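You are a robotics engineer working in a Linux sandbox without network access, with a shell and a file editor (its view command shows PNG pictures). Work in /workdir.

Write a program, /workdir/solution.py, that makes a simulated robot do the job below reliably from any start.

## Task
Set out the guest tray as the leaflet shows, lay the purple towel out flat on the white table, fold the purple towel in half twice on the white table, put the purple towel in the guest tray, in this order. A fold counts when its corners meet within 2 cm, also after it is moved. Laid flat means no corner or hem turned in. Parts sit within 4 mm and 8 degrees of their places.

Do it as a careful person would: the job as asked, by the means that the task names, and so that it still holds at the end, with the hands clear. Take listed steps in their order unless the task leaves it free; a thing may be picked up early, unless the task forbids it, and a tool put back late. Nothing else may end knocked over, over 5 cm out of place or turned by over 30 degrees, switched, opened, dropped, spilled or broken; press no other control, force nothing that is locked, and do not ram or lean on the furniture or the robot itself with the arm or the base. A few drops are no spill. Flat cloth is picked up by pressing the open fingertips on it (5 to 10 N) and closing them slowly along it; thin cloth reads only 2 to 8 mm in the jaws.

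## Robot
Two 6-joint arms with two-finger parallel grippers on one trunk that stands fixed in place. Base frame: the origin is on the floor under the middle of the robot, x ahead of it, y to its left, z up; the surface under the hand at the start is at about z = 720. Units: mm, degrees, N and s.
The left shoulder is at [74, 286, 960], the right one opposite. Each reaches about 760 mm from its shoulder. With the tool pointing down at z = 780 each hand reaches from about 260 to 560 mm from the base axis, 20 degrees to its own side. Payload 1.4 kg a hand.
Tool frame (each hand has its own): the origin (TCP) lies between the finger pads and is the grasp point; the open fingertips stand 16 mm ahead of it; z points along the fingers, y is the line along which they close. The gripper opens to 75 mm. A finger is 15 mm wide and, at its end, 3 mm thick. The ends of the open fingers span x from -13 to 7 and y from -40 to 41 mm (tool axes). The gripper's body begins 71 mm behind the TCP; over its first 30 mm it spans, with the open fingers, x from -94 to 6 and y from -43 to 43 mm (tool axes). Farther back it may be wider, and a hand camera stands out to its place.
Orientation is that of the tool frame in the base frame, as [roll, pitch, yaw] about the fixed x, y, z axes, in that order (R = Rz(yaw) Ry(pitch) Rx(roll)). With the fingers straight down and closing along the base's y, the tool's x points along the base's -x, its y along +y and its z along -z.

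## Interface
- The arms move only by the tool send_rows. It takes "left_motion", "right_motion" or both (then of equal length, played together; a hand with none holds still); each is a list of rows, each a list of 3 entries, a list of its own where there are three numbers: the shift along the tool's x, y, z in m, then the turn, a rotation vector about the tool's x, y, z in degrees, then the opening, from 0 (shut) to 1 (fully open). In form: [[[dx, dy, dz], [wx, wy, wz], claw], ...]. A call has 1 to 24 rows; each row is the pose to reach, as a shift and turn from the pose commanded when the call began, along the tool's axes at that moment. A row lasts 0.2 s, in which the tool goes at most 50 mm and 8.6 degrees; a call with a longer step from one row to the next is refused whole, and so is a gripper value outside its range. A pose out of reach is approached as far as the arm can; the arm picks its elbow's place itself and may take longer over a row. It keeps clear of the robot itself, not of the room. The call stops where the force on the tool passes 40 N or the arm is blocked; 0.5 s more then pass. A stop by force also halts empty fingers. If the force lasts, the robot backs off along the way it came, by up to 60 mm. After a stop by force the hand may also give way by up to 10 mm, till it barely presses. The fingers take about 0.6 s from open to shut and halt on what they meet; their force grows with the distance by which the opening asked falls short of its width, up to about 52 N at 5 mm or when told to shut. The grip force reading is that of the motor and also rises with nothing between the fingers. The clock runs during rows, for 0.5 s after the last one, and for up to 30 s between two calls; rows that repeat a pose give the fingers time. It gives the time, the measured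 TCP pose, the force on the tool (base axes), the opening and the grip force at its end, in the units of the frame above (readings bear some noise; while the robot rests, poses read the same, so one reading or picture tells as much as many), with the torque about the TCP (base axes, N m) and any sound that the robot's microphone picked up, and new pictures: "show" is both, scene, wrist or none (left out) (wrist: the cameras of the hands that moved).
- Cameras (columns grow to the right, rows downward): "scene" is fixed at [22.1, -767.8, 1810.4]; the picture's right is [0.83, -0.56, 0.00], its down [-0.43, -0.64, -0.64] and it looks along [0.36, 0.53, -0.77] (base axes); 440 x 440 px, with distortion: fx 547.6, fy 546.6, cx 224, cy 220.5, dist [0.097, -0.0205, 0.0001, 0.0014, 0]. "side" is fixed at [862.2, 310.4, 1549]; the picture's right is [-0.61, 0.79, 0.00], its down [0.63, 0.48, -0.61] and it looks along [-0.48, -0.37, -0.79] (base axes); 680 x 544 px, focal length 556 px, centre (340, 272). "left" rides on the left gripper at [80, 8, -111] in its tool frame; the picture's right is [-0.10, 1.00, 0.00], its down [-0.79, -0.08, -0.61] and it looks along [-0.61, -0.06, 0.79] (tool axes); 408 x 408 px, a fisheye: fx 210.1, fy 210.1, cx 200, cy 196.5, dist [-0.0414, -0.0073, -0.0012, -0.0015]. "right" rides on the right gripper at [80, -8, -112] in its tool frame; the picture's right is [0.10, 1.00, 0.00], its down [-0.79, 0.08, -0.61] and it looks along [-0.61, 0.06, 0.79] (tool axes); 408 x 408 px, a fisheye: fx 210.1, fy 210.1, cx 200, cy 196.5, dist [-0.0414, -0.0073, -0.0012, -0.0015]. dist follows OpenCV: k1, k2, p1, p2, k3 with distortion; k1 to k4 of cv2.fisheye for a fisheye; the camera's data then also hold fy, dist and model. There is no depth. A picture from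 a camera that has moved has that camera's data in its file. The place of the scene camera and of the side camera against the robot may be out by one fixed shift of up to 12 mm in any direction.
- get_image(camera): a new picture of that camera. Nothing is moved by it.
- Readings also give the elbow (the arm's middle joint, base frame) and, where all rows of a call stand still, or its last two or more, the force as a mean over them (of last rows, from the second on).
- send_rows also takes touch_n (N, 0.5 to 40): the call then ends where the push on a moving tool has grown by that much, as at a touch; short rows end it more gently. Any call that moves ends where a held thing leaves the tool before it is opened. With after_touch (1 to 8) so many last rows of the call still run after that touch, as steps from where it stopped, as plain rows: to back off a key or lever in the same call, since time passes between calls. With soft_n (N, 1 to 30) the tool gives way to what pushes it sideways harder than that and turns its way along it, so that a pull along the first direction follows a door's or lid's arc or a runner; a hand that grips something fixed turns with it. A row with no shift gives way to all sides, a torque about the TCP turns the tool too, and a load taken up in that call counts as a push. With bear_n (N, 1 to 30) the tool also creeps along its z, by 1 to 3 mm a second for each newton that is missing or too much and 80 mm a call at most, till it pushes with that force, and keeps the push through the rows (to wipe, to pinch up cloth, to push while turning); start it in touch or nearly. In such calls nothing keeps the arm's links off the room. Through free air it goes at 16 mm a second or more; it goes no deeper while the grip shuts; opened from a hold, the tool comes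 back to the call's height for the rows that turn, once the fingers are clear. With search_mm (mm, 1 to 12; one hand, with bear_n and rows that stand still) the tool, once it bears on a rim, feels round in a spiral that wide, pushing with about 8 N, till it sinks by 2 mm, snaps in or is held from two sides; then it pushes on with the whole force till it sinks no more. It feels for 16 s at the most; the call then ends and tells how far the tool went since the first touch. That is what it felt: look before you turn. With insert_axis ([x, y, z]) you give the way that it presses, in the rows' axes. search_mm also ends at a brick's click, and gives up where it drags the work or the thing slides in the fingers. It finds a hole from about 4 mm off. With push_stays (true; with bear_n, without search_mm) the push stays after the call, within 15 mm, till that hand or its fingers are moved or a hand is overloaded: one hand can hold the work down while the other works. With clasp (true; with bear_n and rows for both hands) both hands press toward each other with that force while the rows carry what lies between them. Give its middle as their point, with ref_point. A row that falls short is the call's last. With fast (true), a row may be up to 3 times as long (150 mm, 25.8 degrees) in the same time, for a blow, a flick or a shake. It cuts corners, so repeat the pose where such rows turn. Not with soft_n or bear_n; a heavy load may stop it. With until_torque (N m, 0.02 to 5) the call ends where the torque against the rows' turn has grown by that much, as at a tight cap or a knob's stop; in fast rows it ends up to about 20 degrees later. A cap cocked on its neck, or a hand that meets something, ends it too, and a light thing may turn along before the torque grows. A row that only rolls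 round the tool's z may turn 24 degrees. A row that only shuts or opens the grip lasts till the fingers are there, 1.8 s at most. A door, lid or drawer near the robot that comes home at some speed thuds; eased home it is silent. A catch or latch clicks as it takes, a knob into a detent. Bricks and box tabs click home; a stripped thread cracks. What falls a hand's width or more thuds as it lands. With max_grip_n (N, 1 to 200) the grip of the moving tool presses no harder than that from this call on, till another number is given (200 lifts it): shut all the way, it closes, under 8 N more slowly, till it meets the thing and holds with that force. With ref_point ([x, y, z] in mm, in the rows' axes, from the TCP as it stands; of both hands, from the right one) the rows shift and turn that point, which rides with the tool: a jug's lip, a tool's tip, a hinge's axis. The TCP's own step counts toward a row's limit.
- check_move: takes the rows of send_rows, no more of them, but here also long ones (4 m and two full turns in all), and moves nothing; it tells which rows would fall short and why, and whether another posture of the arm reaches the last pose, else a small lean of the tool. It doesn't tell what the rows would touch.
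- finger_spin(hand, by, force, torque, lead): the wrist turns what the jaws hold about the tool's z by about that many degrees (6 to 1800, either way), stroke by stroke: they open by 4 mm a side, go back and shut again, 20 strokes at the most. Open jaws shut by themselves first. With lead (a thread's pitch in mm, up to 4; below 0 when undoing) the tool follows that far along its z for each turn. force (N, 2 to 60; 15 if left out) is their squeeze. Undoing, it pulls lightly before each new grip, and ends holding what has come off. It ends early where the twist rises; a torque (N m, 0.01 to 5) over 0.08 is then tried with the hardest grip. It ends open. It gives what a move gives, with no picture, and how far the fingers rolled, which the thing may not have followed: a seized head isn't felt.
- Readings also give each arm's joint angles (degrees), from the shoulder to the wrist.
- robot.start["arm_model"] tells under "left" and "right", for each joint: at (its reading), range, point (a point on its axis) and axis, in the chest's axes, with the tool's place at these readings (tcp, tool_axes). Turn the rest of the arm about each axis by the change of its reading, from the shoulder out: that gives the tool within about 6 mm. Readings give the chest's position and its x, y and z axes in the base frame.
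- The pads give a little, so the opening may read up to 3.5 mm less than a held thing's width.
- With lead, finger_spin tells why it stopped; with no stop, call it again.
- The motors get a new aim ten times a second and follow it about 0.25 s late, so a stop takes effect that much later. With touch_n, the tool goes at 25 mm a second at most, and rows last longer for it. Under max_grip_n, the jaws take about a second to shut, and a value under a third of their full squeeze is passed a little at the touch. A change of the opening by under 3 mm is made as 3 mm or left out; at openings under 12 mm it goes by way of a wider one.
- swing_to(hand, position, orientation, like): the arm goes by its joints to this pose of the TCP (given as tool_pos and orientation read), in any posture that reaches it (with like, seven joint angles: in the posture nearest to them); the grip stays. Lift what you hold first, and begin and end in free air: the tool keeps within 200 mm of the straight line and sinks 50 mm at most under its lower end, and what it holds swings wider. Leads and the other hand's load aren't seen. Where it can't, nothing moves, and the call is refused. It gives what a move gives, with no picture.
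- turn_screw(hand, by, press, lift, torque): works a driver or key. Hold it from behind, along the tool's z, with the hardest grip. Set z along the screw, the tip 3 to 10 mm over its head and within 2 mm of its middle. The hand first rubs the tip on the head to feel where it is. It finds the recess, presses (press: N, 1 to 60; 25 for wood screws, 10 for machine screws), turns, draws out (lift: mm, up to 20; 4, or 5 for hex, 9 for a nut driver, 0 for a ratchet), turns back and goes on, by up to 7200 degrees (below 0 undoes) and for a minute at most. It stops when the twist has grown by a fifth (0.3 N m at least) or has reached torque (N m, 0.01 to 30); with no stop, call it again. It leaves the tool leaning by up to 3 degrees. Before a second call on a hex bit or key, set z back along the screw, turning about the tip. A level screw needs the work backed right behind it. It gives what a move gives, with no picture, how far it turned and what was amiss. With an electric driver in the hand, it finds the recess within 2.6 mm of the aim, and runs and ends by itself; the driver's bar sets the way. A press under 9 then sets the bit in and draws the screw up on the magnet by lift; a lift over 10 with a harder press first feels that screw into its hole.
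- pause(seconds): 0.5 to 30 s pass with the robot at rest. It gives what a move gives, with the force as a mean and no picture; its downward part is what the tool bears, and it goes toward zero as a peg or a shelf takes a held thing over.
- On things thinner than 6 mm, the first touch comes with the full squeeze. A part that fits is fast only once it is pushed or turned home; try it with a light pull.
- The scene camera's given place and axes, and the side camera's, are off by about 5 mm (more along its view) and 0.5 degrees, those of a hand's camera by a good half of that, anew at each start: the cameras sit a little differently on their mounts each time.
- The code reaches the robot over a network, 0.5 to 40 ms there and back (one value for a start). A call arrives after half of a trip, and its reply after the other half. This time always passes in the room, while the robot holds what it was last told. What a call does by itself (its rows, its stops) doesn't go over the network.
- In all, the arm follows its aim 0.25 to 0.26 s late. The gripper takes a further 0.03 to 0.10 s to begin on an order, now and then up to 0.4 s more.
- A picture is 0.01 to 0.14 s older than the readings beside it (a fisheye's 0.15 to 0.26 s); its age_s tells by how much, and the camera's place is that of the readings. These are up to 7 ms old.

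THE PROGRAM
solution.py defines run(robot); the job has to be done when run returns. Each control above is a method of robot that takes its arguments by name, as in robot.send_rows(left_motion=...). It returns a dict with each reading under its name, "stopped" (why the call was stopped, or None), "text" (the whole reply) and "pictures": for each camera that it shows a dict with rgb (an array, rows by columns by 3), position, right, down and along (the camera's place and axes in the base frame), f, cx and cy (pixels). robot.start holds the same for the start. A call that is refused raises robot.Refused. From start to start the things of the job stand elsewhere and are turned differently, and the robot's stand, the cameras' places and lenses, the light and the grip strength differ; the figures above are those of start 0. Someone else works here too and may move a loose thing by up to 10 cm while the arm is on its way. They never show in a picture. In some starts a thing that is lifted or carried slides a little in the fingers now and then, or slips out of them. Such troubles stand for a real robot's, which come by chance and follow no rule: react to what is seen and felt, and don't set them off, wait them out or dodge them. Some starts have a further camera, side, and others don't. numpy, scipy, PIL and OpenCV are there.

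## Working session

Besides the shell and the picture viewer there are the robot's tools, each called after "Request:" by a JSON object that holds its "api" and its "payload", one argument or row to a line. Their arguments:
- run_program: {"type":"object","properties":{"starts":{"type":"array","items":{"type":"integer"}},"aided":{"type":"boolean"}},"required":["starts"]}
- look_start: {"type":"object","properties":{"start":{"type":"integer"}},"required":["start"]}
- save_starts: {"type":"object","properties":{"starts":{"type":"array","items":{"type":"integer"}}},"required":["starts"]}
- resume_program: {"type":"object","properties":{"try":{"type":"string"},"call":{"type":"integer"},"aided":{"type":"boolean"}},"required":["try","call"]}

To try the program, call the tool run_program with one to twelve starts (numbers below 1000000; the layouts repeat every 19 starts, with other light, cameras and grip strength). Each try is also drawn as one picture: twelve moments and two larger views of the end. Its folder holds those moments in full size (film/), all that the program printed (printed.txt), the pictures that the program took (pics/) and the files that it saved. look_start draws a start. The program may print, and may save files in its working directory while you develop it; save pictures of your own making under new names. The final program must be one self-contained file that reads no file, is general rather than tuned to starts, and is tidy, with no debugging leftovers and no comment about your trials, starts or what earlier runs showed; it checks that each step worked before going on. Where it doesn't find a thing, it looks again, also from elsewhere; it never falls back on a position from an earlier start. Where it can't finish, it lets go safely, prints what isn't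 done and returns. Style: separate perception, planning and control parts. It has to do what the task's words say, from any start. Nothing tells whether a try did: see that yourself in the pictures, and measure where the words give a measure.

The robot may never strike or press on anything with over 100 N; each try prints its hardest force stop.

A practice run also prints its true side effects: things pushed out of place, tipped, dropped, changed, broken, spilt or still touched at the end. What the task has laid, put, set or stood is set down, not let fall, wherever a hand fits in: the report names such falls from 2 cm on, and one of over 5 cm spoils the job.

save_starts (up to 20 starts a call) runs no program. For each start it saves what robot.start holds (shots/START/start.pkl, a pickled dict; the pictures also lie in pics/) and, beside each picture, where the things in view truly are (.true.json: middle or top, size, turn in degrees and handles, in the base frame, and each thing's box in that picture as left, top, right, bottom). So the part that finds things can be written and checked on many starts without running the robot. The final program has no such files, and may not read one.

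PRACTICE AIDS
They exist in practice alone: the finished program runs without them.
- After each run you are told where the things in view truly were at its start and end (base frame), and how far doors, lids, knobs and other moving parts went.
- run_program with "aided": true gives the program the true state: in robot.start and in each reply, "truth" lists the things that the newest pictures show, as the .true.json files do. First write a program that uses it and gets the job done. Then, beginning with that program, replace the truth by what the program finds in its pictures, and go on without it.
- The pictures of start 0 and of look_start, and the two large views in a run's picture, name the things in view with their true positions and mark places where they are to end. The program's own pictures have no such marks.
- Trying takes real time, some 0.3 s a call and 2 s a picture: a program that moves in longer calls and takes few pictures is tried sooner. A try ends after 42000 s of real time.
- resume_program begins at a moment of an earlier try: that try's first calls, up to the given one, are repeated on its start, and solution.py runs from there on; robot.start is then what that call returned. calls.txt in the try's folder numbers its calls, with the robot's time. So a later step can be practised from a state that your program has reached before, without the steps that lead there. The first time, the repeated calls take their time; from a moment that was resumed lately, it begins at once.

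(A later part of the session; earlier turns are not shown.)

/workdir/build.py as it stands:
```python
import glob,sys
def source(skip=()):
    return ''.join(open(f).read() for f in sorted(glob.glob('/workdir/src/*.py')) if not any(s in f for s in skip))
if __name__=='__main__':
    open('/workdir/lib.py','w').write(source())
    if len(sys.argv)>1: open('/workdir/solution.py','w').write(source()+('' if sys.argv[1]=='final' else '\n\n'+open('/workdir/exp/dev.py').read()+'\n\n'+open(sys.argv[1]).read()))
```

```bash
cd /workdir; ls; ls src exp runs; cat exp/e8.py
```

```text
build.py
dbg.py
dry.py
exp
lastrun.py
lib.py
pics
pics.py
runs
shots
solution.py
src
start0
t1.py
t10.py
t11.py
t12.py
t13.py
t14.py
t15.py
t16.py
t2.py
t3.py
t4.py
t5.py
t6.py
t7.py
t8.py
t9.py
tmp
tools_mont.py
exp:
__pycache__
base0.py
base1.py
cloth.py
dev.py
e1.py
e2.py
e3.py
e4.py
e5.py
e6.py
e7.py
e8.py
trk.py

runs:
002_start0
003_start0
004_start0
004_start19
004_start38
004_start57
005_start0
005_start2
005_start5
005_start7
006_start0
006_start19
006_start38
006_start57
006_start76
007_start26
007_start7
008_start26
008_start7
009_start112
009_start2
009_start21
009_start26
009_start40
009_start59
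009_start7
009_start93

src:
a_geometry.py
b_shapes.py
c_camera.py
d_tray.py
g_kinematics.py
h_plan.py
j_control.py
k_scene.py
exec(open('/workdir/exp/cloth.py').read())
PLAN = {2: ('X', 'mid', 7, 'straddle'), 21: ('X', 'mid', 12, 'top'), 40: ('X', 'hem', 9, 'scoop'), 59: ('X', 'two', 9, 'straddle'),
        78: ('classic', 'edge', 9, 'straddle'), 97: ('Y', 'mid', 9, 'straddle'), 16: ('X', 'edge', 9, 'scoop'), 7: ('X', 'hem', 12, 'straddle')}
def experiment(robot):
    rec, body, scene, L, R = begin(robot); yb = scene.board.p[1] + 240; edge = scene.board.p[0] - 190
    one, two, force, carry = PLAN[START]; say(PLAN[START])
    park = Pose((330, yb - 130, 900), hand_axes(60, 25)); R.move(park)
    C = flatten(rec, body, scene, L, near_x={'X': 205, 'classic': 250, 'Y': 235}[one])
    y0 = yb + 60; x0 = max(240, edge + 20)
    if one in ('X', 'classic'):
        if one == 'X': a, b = (C[0] + C[3]) / 2, (C[1] + C[2]) / 2
        else: ax = unit(C[0] + C[1] - C[2] - C[3]); a, b = C[3] + ax * 10, C[2] + ax * 10
        u = unit(b - a); yaw = heading(u); gr, gl = a + u * 20, b - u * 20
        pinch(rec, body, {R: tip_reach(R, at_height(gr, 722), yaw), L: tip_pose(at_height(gl, 722), yaw)}, 60); shots(rec, 'left', 'right')
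        span = norm(tip(L)[:2] - tip(R)[:2])
        def both(r): return {R: tip_reach(R, r, 90, radial(R, r)), L: tip_reach(L, r + vec(0, span, 0), 90, 0)}
        up = {R: tip_reach(R, at_height(gr, 780), yaw), L: tip_pose(at_height(gl, 780), yaw)}
        if one == 'X':
            go(body, [up, both(vec(330, y0, 890)), both(vec(x0, y0, 922))], 24); state(rec, body, 'lifted'); shots(rec, 'side'); rec.towel('hang')
            go(body, [both(p) for p in arc(vec(x0, y0), vec(1, 0), 192, 60)], 20)
        else:
            go(body, [up, both(vec(265, gr[1], 875))]); state(rec, body, 'lifted'); shots(rec, 'side', 'scene'); D = rec.towel('hang')[:, :2]
            if rec.fake: D = C - vec(150, 0)
            u = unit(D[1] - D[0]); ax = vec(u[1], -u[0]); r, l = D[0] + u * 20 - ax * 12, D[1] - u * 20 - ax * 12
            go(body, [both(vec(360, r[1], 865)), both(vec(r[0] - 50, r[1], 800)), {R: tip_reach(R, at_height(r, 735), 90, radial(R, r)), L: tip_reach(L, at_height(l, 735), 90, 0)}])
        state(rec, body, 'laid'); shots(rec, 'left', 'right'); rec.towel('held')
        let_go(body, [L, R], 30, vec(25, 0, 60)); R.opening = 75; R.move(park)
        C = survey(rec, scene, L, 'fold1', 400, np.array([(305, y0 - 20), (305, y0 + 250), (305, y0 + 250), (305, y0 - 20)]) + (one == 'classic') * vec(200, 0)); say('  GAPS', norm(C[0] - C[3]), norm(C[1] - C[2]))
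        if max(norm(C[0] - C[3]), norm(C[1] - C[2])) > 70: return
        u = unit(C[1] + C[2] - C[0] - C[3]); ax = vec(u[1], -u[0]) * (1 if one == 'X' else -1); hem = C.mean(0); half, wide = 135, 205
    else:
        a, b = (C[2] + C[3]) / 2, (C[0] + C[1]) / 2; u = unit(b - a); gr, gl = a + u * 35, b - u * 20; yr = radial(R, gr) - 20
        pinch(rec, body, {R: tip_reach(R, at_height(gr, 722), yr), L: tip_reach(L, at_height(gl, 722), heading(u))}, 60); shots(rec, 'left', 'right')
        span = norm(tip(L)[:2] - tip(R)[:2])
        def both(r): return {R: tip_reach(R, r, yr, radial(R, r)), L: tip_reach(L, r + vec(span, 0, 0), 0, radial(L, r + vec(span, 0, 0)))}
        go(body, [both(at_height(gr, 780)), both(vec(270, yb + 70, 853))]); state(rec, body, 'lifted'); shots(rec, 'side'); rec.towel('hang')
        go(body, [both(p) for p in arc(vec(270, yb + 70), vec(0, 1), 122, 55)]); state(rec, body, 'laid'); shots(rec, 'left', 'right'); rec.towel('held')
        let_go(body, [L, R], 40, vec(0, 25, 60)); R.opening = 75; R.move(park)
        C = survey(rec, scene, L, 'fold1', 430, [(645, 120), (645, 120), (235, 120), (235, 120)]); say('  GAPS', norm(C[0] - C[1]), norm(C[3] - C[2]))
        if max(norm(C[0] - C[1]), norm(C[3] - C[2])) > 70: return
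        u = unit(C[0] + C[1] - C[2] - C[3]); ax = vec(-u[1], u[0]); hem = C.mean(0); half, wide = 205, 135
    # fold 2: u runs across the fold line, ax from the open side into the cloth
    yaw = wrap(heading(u) - 90, 180) if one != 'Y' else heading(u) + 90
    if two in ('mid', 'hem'):
        g = hem + ax * (wide * .47 if two == 'mid' else 55)
        pinch(rec, body, {L: tip_reach(L, at_height(g, 724), yaw)}, 72, force); shots(rec, 'left')
        s = vec(g[0], yb + 60) if one != 'Y' else vec(280, g[1]); way = vec(0, 1) if one != 'Y' else vec(1, 0); y2 = 0 if one != 'Y' else 90
        go(body, [{L: tip_reach(L, at_height(g, 720 + half * .8), yaw)}, {L: tip_reach(L, at_height(s, 720 + half - 2), y2, radial(L, s))}]); state(rec, body, 'lifted'); shots(rec, 'side', 'right'); rec.towel('hang')
        go(body, [{L: tip_reach(L, p, y2, radial(L, p))} for p in arc(s, way, half - 15, 60, 16)]); arms = [L]
    elif two == 'edge':
        g = hem + ax * 95 - u * (half - 12)
        pinch(rec, body, {L: tip_reach(L, at_height(g, 724), yaw)}, 60, force); shots(rec, 'left'); way = u
        go(body, [{L: tip_reach(L, at_height(g + u * 30, 790), yaw)}, {L: tip_reach(L, at_height(g + u * 115, 835), yaw)}]); state(rec, body, 'lifted'); shots(rec, 'side', 'right'); rec.towel('hang')
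        go(body, [{L: tip_reach(L, at_height(g + u * d, z), yaw)} for d, z in ((190, 810), (242, 740))]); arms = [L]
    else:
        gr, gl = hem + ax * 25, hem + ax * 185; yr = 35; way = vec(0, 1)
        pinch(rec, body, {R: tip_reach(R, at_height(gr, 724), yr, lean=14), L: tip_reach(L, at_height(gl, 724), -55)}, 60, force); shots(rec, 'left', 'right')
        span = norm(tip(L)[:2] - tip(R)[:2])
        def both(r): return {R: tip_reach(R, r, yr, radial(R, r), 18), L: tip_reach(L, r + vec(span, 0, 0), -55, 0)}
        go(body, [both(at_height(gr, 780)), both(vec(300, yb + 50, 853))]); state(rec, body, 'lifted'); shots(rec, 'side'); rec.towel('hang')
        go(body, [both(p) for p in arc(vec(300, yb + 50), way, 120, 55, 16)]); arms = [L, R]
    state(rec, body, 'laid'); shots(rec, 'left', 'right'); rec.towel('held'); fold = tip(L)[:2]
    let_go(body, arms, 35, at_height(way * 25, 60)); R.opening = 75; R.move(park)
    C = survey(rec, scene, L, 'fold2', 400, [(305, 110)] * 4); say('  GAPS', gaps(C))
    if max(gaps(C)) > 90: return
    # carry by the second fold
    if two == 'edge': g = C.mean(0) + ax * 100 - way * (half - 3)
    else: g = C.mean(0) + (vec(95, 0) if one != 'Y' else vec(0, 65)) + way * (half - 5)
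    out = -way if two == 'edge' else way; yaw = 0 if one != 'Y' else 90
    if carry == 'scoop':
        Rm = hand_axes(yaw, 35, heading(-out)); low = max((vec(0, sg * 22, 16) for sg in (1, -1)), key=lambda p: -(Rm @ p)[2])
        p = Pose(at_height(g + out * 15, 721) - Rm @ low, Rm); L.opening = 40
        L.move(p.shifted(UP * 60), p.shifted(UP * 12)); L.shift(-UP * 25, touch_n=2.5, stride=5); L.shift(at_height(-out * 42, -3), stride=7); shots(rec, 'left'); L.jaws(0, rows=4); state(rec, body, 'scooped')
    else: pinch(rec, body, {L: tip_reach(L, at_height(g - out * (10 if carry == 'straddle' else 38), 726), yaw)}, 66, force)
    shots(rec, 'left'); L.move(Pose(L.pose.p + UP * (half + 50), hand_axes(yaw)), stride=18); state(rec, body, 'lifted'); shots(rec, 'side', 'right'); say('  GAPS', gaps(rec.towel('hang')))
    s = vec(g[0], yb + 60) if one != 'Y' else vec(280, g[1]); way = vec(0, 1) if one != 'Y' else vec(1, 0)
    if two == 'edge': s, way = vec(g[0], yb + 260), -way
    go(body, [{L: tip_reach(L, at_height(s, 720 + half + 10), yaw, radial(L, s))}] + [{L: tip_reach(L, p, yaw, radial(L, p))} for p in arc(s, way, half - 10, 30, 20)])
    let_go(body, [L], 40, at_height(way * 25, 60)); say('  GAPS', gaps(survey(rec, scene, L, 'again', 400, C)))
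```

```bash
cd /workdir; cat exp/cloth.py exp/dev.py; cat src/j_control.py
```

```text
def tip_pose(point, yaw, lean=0.0, towards=None):
    R = hand_axes(yaw, lean, towards)
    return Pose(np.array(point, float) - R[:, 2] * FINGERTIP + UP * 6 * abs(R[2, 0]), R)
def tip_reach(arm, point, yaw, towards=None, lean=0.0, room=5):
    for a in np.arange(lean, 56, 2.0):
        p = tip_pose(point, yaw, a, towards)
        if arm.model.room(p) > room: break
    return p
def radial(arm, xy): return heading(np.array(xy[:2]) - arm.model.base[:2])
def tip(arm): return arm.pose.outward(vec(0, 0, FINGERTIP))
def pinch(rec, body, poses, opening, force=7, rows=8):
    for a in poses: a.opening = opening
    body.move({a: [p.shifted(UP * 60), p.shifted(UP * 15)] for a, p in poses.items()})
    body.move({a: [p.shifted(UP * 5)] for a, p in poses.items()}, stride=8, dwell=1)
    body.settle({a: p.shifted(UP * 4) for a, p in poses.items()}, tolerance=1.5, tries=1)
    for a, p in poses.items():
        down = a.pose.R.T @ -UP
        ops = [opening] * 4 + list(np.linspace(opening, 0, rows + 1)[1:]) + [0] * 2
        try: st = body.send({a: [(Pose(), o) for o in ops]}, bear_n=force, insert_axis=down.tolist())
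        except rec.Refused as e:
            say('refused', e); body.send({a: [(Pose(down * k), opening) for k in (6, 12, 4 + force * 2)]}); st = body.send({a: [(Pose(), o) for o in ops[3:]]})
        if st: body.jaws({a: 0})
        rec.mark('pinched', f"{a.side} off {a.pose.p - p.p} rot {p.step_to(a.pose)[3:]} w {a.width} g {body.readings[a.side + '_grasp_force']} F {body.readings[a.side + '_force']}")
    body.send({a: [(Pose(a.pose.R.T @ UP * k), 0) for k in (6, 12, 6 + force * 1.7)] for a in poses})
def state(rec, body, tag):
    rec.mark(tag, *[f"{a.side} tip {tip(a)} w {a.width} g {body.readings[a.side + '_grasp_force']}" for a in (body.left, body.right) if a.opening < 70])
def shots(rec, *cams):
    for c in cams:
        if c != 'side' or 'side' in rec.start['pictures']: rec.get_image(camera=c)
def let_go(body, arms, opening=50, away=UP * 60):
    body.jaws({a: opening for a in arms}, rows=3)
    body.move({a: [a.pose.shifted(away * .4), a.pose.shifted(away)] for a in arms}, stride=20)
def left_pose(L, point, yaw):
    if point[0] < 275: return tip_pose(point, yaw, -min(20, (275 - point[0]) * .3), 0)
    return tip_reach(L, point, yaw)
def survey(rec, scene, L, tag, x, expect, y=420):
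    L.opening = 75; L.move(L.pose.shifted(UP * 40), Pose((x, scene.board.p[1] + y, 930), hand_axes(0, 0)), dwell=2); scene.look(L); shots(rec, 'side')
    C = rec.towel(tag)[:, :2]
    return np.array(expect, float) if rec.fake else C
def go(body, ways, stride=18, swing=4):
    paths = {k: [] for k in ways[0]}; at = {k: k.pose for k in ways[0]}
    for w in ways:
        n = max(len(in_steps(at[k], [w[k]], stride, swing)) for k in w)
        for k in w: paths[k] += [at[k].blend(w[k], (i + 1) / n) for i in range(n)]
        at = w
    return body.follow(paths)
def flatten(rec, body, scene, L, opening=58, near_x=205):
    edge, yb = scene.board.p[0] - 190, scene.board.p[1] + 240
    C = np.array(rec.truth['purple towel']['own_corners'])[:, :2]
    psi = -3; ax = direction(psi); near_t = vec(max(edge + 20, near_x), yb + 185); far_t = near_t + ax * 410; s = direction(psi + 90) * 135
    far = (C[0] + C[1]) / 2; yaw = heading(C[1] - C[0]) - 90
    if far[0] < far_t[0] + 10:
        g = far - direction(yaw) * 22
        pinch(rec, body, {L: left_pose(L, at_height(g, 722), yaw)}, opening)
        e = far_t + ax * 25 - ax * 22
        L.move(left_pose(L, at_height(g, 730), yaw), left_pose(L, at_height(e, 728), psi), stride=16, swing=4); state(rec, body, 'far dragged')
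        let_go(body, [L], 65); C = survey(rec, scene, L, 'after far', 430, C)
    near = (C[2] + C[3]) / 2; yaw = heading(C[2] - C[3]) - 90
    g = near + direction(yaw) * 22
    pinch(rec, body, {L: left_pose(L, at_height(g, 722), yaw)}, opening)
    e = near_t + ax * 22
    L.move(left_pose(L, at_height(g, 730), yaw), left_pose(L, at_height(e, 728), psi), stride=18, swing=4); state(rec, body, 'near dragged')
    let_go(body, [L], 65); return survey(rec, scene, L, 'flat', 430, [far_t - s, far_t + s, near_t + s, near_t - s])
def arc(start, way, length, extra, end_height=12):
    """tip points from hanging to laid"""
    out = []
    for t in (.12, .3, .5, .7, .87, 1):
        out.append(at_height(start + way * (length + extra) * (.5 * t + .5 * math.sin(t * math.pi / 2)), 720 + end_height + (length - end_height) * (.5 * (1 - t) + .5 * math.cos(t * math.pi / 2))))
    return out
def gaps(C): return [round(norm(p - q)) for i, p in enumerate(C) for q in C[:i]]
# ---------------------------------------------------------------- development harness
import os, pickle, builtins, traceback
np.set_printoptions(precision=1, suppress=True, linewidth=220)
START = int(os.getcwd().split('start')[-1].split('_')[0]) if 'start' in os.getcwd() else 0
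VARIANT = START // 19
_out = open('out.txt', 'w') if 'runs' in os.getcwd() else None
def say(*a): builtins.print(*a, file=_out, flush=True)
def wall():
    open('.t', 'w').write('x'); return os.stat('.t').st_mtime
class Recorder:
    def __init__(s, robot):
        s.robot = robot; s.start = robot.start; s.Refused = robot.Refused; s.truth = {}; s.n = 0; s.t0 = wall(); s.f = open('log.pkl', 'wb'); s.clock = 0
        s.keep('start', {}, robot.start)
    def keep(s, name, kw, res):
        for t in res.get('truth', []): s.truth[t['name']] = t
        s.clock = res.get('clock', s.clock)
        pickle.dump((name, kw, res), s.f); s.f.flush(); return res
    def __getattr__(s, name):
        def call(**kw):
            s.n += 1
            res = s.keep(name, kw, getattr(s.robot, name)(**kw))
            odd = [f'{k}:{str(v)[:70]}' for k, v in res.items() if ('short' in k or 'sound' in k or 'reach' in k) and v]
            if res.get('stopped') or odd: say(f'   #{s.n} t={s.clock}', (res.get('stopped') or '')[:90], odd or '')
            return res
        return call
    def mark(s, *a): say(f'#{s.n} t={s.clock:.0f} w={wall() - s.t0:.0f}', *a)
    def towel(s, tag='', cam=None):
        if cam: s.get_image(camera=cam)
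        t = s.truth['purple towel']; C = np.array(t['own_corners'])
        s.mark('TOWEL', tag, C.astype(int).tolist(), 'sides', np.linalg.norm(C - np.roll(C, -1, 0), axis=1).astype(int), 'top', t['top_z'], 'open', t['lies_open']); return C
def begin(robot, teach=('left', 'right')):
    rec = Recorder(robot); body = Body(rec); scene = Scene(body); L, R = body.left, body.right
    if rec.truth:
        t = rec.truth['bamboo guest tray']['centre']; scene.tray = on_floor(t); scene.board = scene.tray @ on_floor(BOARD_MIDDLE)
    rec.fake = getattr(type(robot), 'fake', False)
    if rec.fake: scene.sight_tray = lambda arm: True; scene.look = lambda arm: None
    scene.find_tray(); T = scene.tray.p
    def P(x, y, z, *a): return Pose((T[0] + x, T[1] + y, z), hand_axes(*a))
    if 'left' in teach:
        scene.teach(L, [in_reach(L.model, (T[0] + x, T[1] + y, z), yaw, lean) for x, y, z, yaw, lean in ((-20, 150, 890, -70, 10), (70, 130, 860, -20, 15), (20, 110, 900, 50, 0))])
    L.move(Pose((330, max(T[1] + 450, 250), 930), hand_axes(0, 10)))
    if 'right' in teach:
        scene.teach(R, [in_reach(R.model, (T[0] + x, T[1] + y, z), yaw, lean) for x, y, z, yaw, lean in ((0, -120, 930, 0, 10), (0, -60, 880, -60, 0), (20, 0, 880, 30, 20), (-30, 130, 880, 80, 25))])
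    rec.mark('taught', L.model.errors, R.model.errors)
    return rec, body, scene, L, R
def run(robot):
    try: experiment(robot)
    except Exception: say(*[l[:150] for l in traceback.format_exc().split('\n') if l.startswith('  File') or not l.startswith(' ')]); builtins.print('failed, see out.txt')


# =============================================================================
# Control: moving the true hands through the world
# =============================================================================

MOST_ROWS = 24
STRAIGHTEST_ELBOW = 20.0


class Trouble(Exception):
    """A step did not work."""


def in_steps(start, waypoints, stride=35.0, swing=7.0):
    """Poses for one row each, in straight lines through the waypoints."""
    poses = []
    for goal in waypoints:
        step = start.step_to(goal)
        count = max(1, math.ceil(norm(step[:3]) / stride), math.ceil(norm(step[3:]) / swing))
        poses += [start.blend(goal, (k + 1) / count) for k in range(count)]
        start = goal
    return poses


class Body:
    """The robot's controls, with its latest readings."""

    def __init__(self, robot):
        self.robot = robot
        self.left, self.right = Arm(self, "left"), Arm(self, "right")
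        self.take(robot.start)

    def take(self, readings):
        self.readings = readings
        for arm in (self.left, self.right):
            arm.joints = arm.model.joints_of(readings, arm.side)
            arm.width = float(readings[arm.side + "_gripper_width"])

    def send(self, rows, **options):
        """Sends {arm: [(pose from the commanded one, opening)]}; gives why the call stopped, or None."""
        motions = {arm.side + "_motion": [[(pose.p / 1000).tolist(), turn_vector(pose.R).tolist(),
                                           float(np.clip(opening / FULL_OPENING, 0, 1))] for pose, opening in own]
                   for arm, own in rows.items()}
        self.take(self.robot.send_rows(**motions, **options))
        for arm, own in rows.items():
            arm.opening = own[-1][1]
        return self.readings["stopped"]

    def follow(self, paths, dwell=0, **options):
        """Takes {arm: [world pose for each row]} together; gives why that stopped early, or None."""
        count = max(len(poses) for poses in paths.values()) + dwell
        paths = {arm: list(poses) + [poses[-1]] * (count - len(poses)) for arm, poses in paths.items()}
        done, stopped = 0, None
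        while done < count and not stopped:
            steps = {arm: arm.steps_to(poses[done:done + MOST_ROWS]) for arm, poses in paths.items()}
            rows = {arm: [Pose()] for arm in paths}
            for together in zip(*steps.values()):
                parts = max(len(in_steps(own[-1], [step], 48.0, 8.4)) for own, step in zip(rows.values(), together))
                for own, step in zip(rows.values(), together):
                    own += [own[-1].blend(step, (k + 1) / parts) for k in range(parts)]
                done += len(own) <= MOST_ROWS + 1
            stopped = self.send({arm: [(step, arm.opening) for step in own[1:MOST_ROWS + 1]]
                                 for arm, own in rows.items()}, **options)
        return stopped

    def move(self, goals, stride=35.0, swing=7.0, **options):
        """Takes {arm: [waypoints]} together in straight lines."""
        return self.follow({arm: in_steps(arm.pose, own, stride, swing) for arm, own in goals.items()}, **options)

    def settle(self, goals, tolerance=1.0, tries=3, **options):
        """Takes out what the soft joints leave of the way to {arm: pose}."""
        for _ in range(tries):
            off = {arm: [goal] for arm, goal in goals.items() if norm((arm.pose.p - goal.p) * vec(1, 1, 0.5)) > tolerance}
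            if off:
                self.move(off, dwell=1, **options)

    def jaws(self, openings, rows=1, **options):
        """Takes the fingers of {arm: opening in mm} there evenly, with the hands at rest."""
        shares = [(k + 1) / rows for k in range(rows)] + [1.0]
        return self.send({arm: [(Pose(), arm.opening + (opening - arm.opening) * share) for share in shares]
                          for arm, opening in openings.items()}, **options)

    def pause(self, seconds):
        self.take(self.robot.pause(seconds=seconds))


class Arm:
    """One arm, spoken to in poses of its true hand in the world."""

    def __init__(self, body, side):
        start = body.robot.start
        self.body, self.side = body, side
        self.model = ArmModel(start, side)
        self.given_mount = read_pose(start, side).inverse() @ camera_pose(start["pictures"][side])
        self.mount = self.given_mount
        self.mount_errors = []
        self.joints, self.width = None, FULL_OPENING
        self.opening = FULL_OPENING

    @property
    def pose(self):
        return self.model.true_chain(self.joints)[0]

    def steps_to(self, poses):
        """World poses of the true hand as steps from the hand's read pose."""
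        origin = self.model.chain(self.joints)[0].inverse()
        joints, steps = self.joints, []
        for pose in poses:
            joints = self._joints_for(pose, joints)
            steps.append(origin @ self.model.chain(joints)[0])
        return steps

    def _joints_for(self, pose, near):
        """Where the arm is too short for the pose, the hand leans outward till it gets there."""
        outward = direction(heading(pose.p - self.model.base))
        for lean in range(0, 50, 2):
            joints = self.model.solve(Pose(pose.p, turn(vec(outward[1], -outward[0], 0) * lean) @ pose.R), near)
            if joints is not None and joints[2] > STRAIGHTEST_ELBOW:
                return joints
        raise Trouble(f"the {self.side} hand can't reach {np.round(pose.p)}")

    def move(self, *waypoints, **options):
        return self.body.move({self: waypoints}, **options)

    def shift(self, shift, **options):
        return self.move(self.pose.shifted(shift), **options)

    def settle(self, goal, **options):
        self.body.settle({self: goal}, **options)

    def jaws(self, opening, **options):
        return self.body.jaws({self: opening}, **options)

    def picture(self):
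        picture = self.body.robot.get_image(camera=self.side)["pictures"][self.side]
        return View(picture, self.pose @ self.mount, self.mount, self.width)

    def learn_mount(self, view):
        errors = measure_mount(view, self.given_mount)
        if errors is not None:
            self.mount_errors.append(errors)
            self.mount = view.mount = self.given_mount.nudged(np.median(self.mount_errors, axis=0))
```

```bash
cd /workdir; python build.py exp/e8.py; tail -5 solution.py | cut -c1-150
```

```text
    shots(rec, 'left'); L.move(Pose(L.pose.p + UP * (half + 50), hand_axes(yaw)), stride=18); state(rec, body, 'lifted'); shots(rec, 'side', 'right');
    s = vec(g[0], yb + 60) if one != 'Y' else vec(280, g[1]); way = vec(0, 1) if one != 'Y' else vec(1, 0)
    if two == 'edge': s, way = vec(g[0], yb + 260), -way
    go(body, [{L: tip_reach(L, at_height(s, 720 + half + 10), yaw, radial(L, s))}] + [{L: tip_reach(L, p, yaw, radial(L, p))} for p in arc(s, way, hal
    let_go(body, [L], 40, at_height(way * 25, 60)); say('  GAPS', gaps(survey(rec, scene, L, 'again', 400, C)))
```

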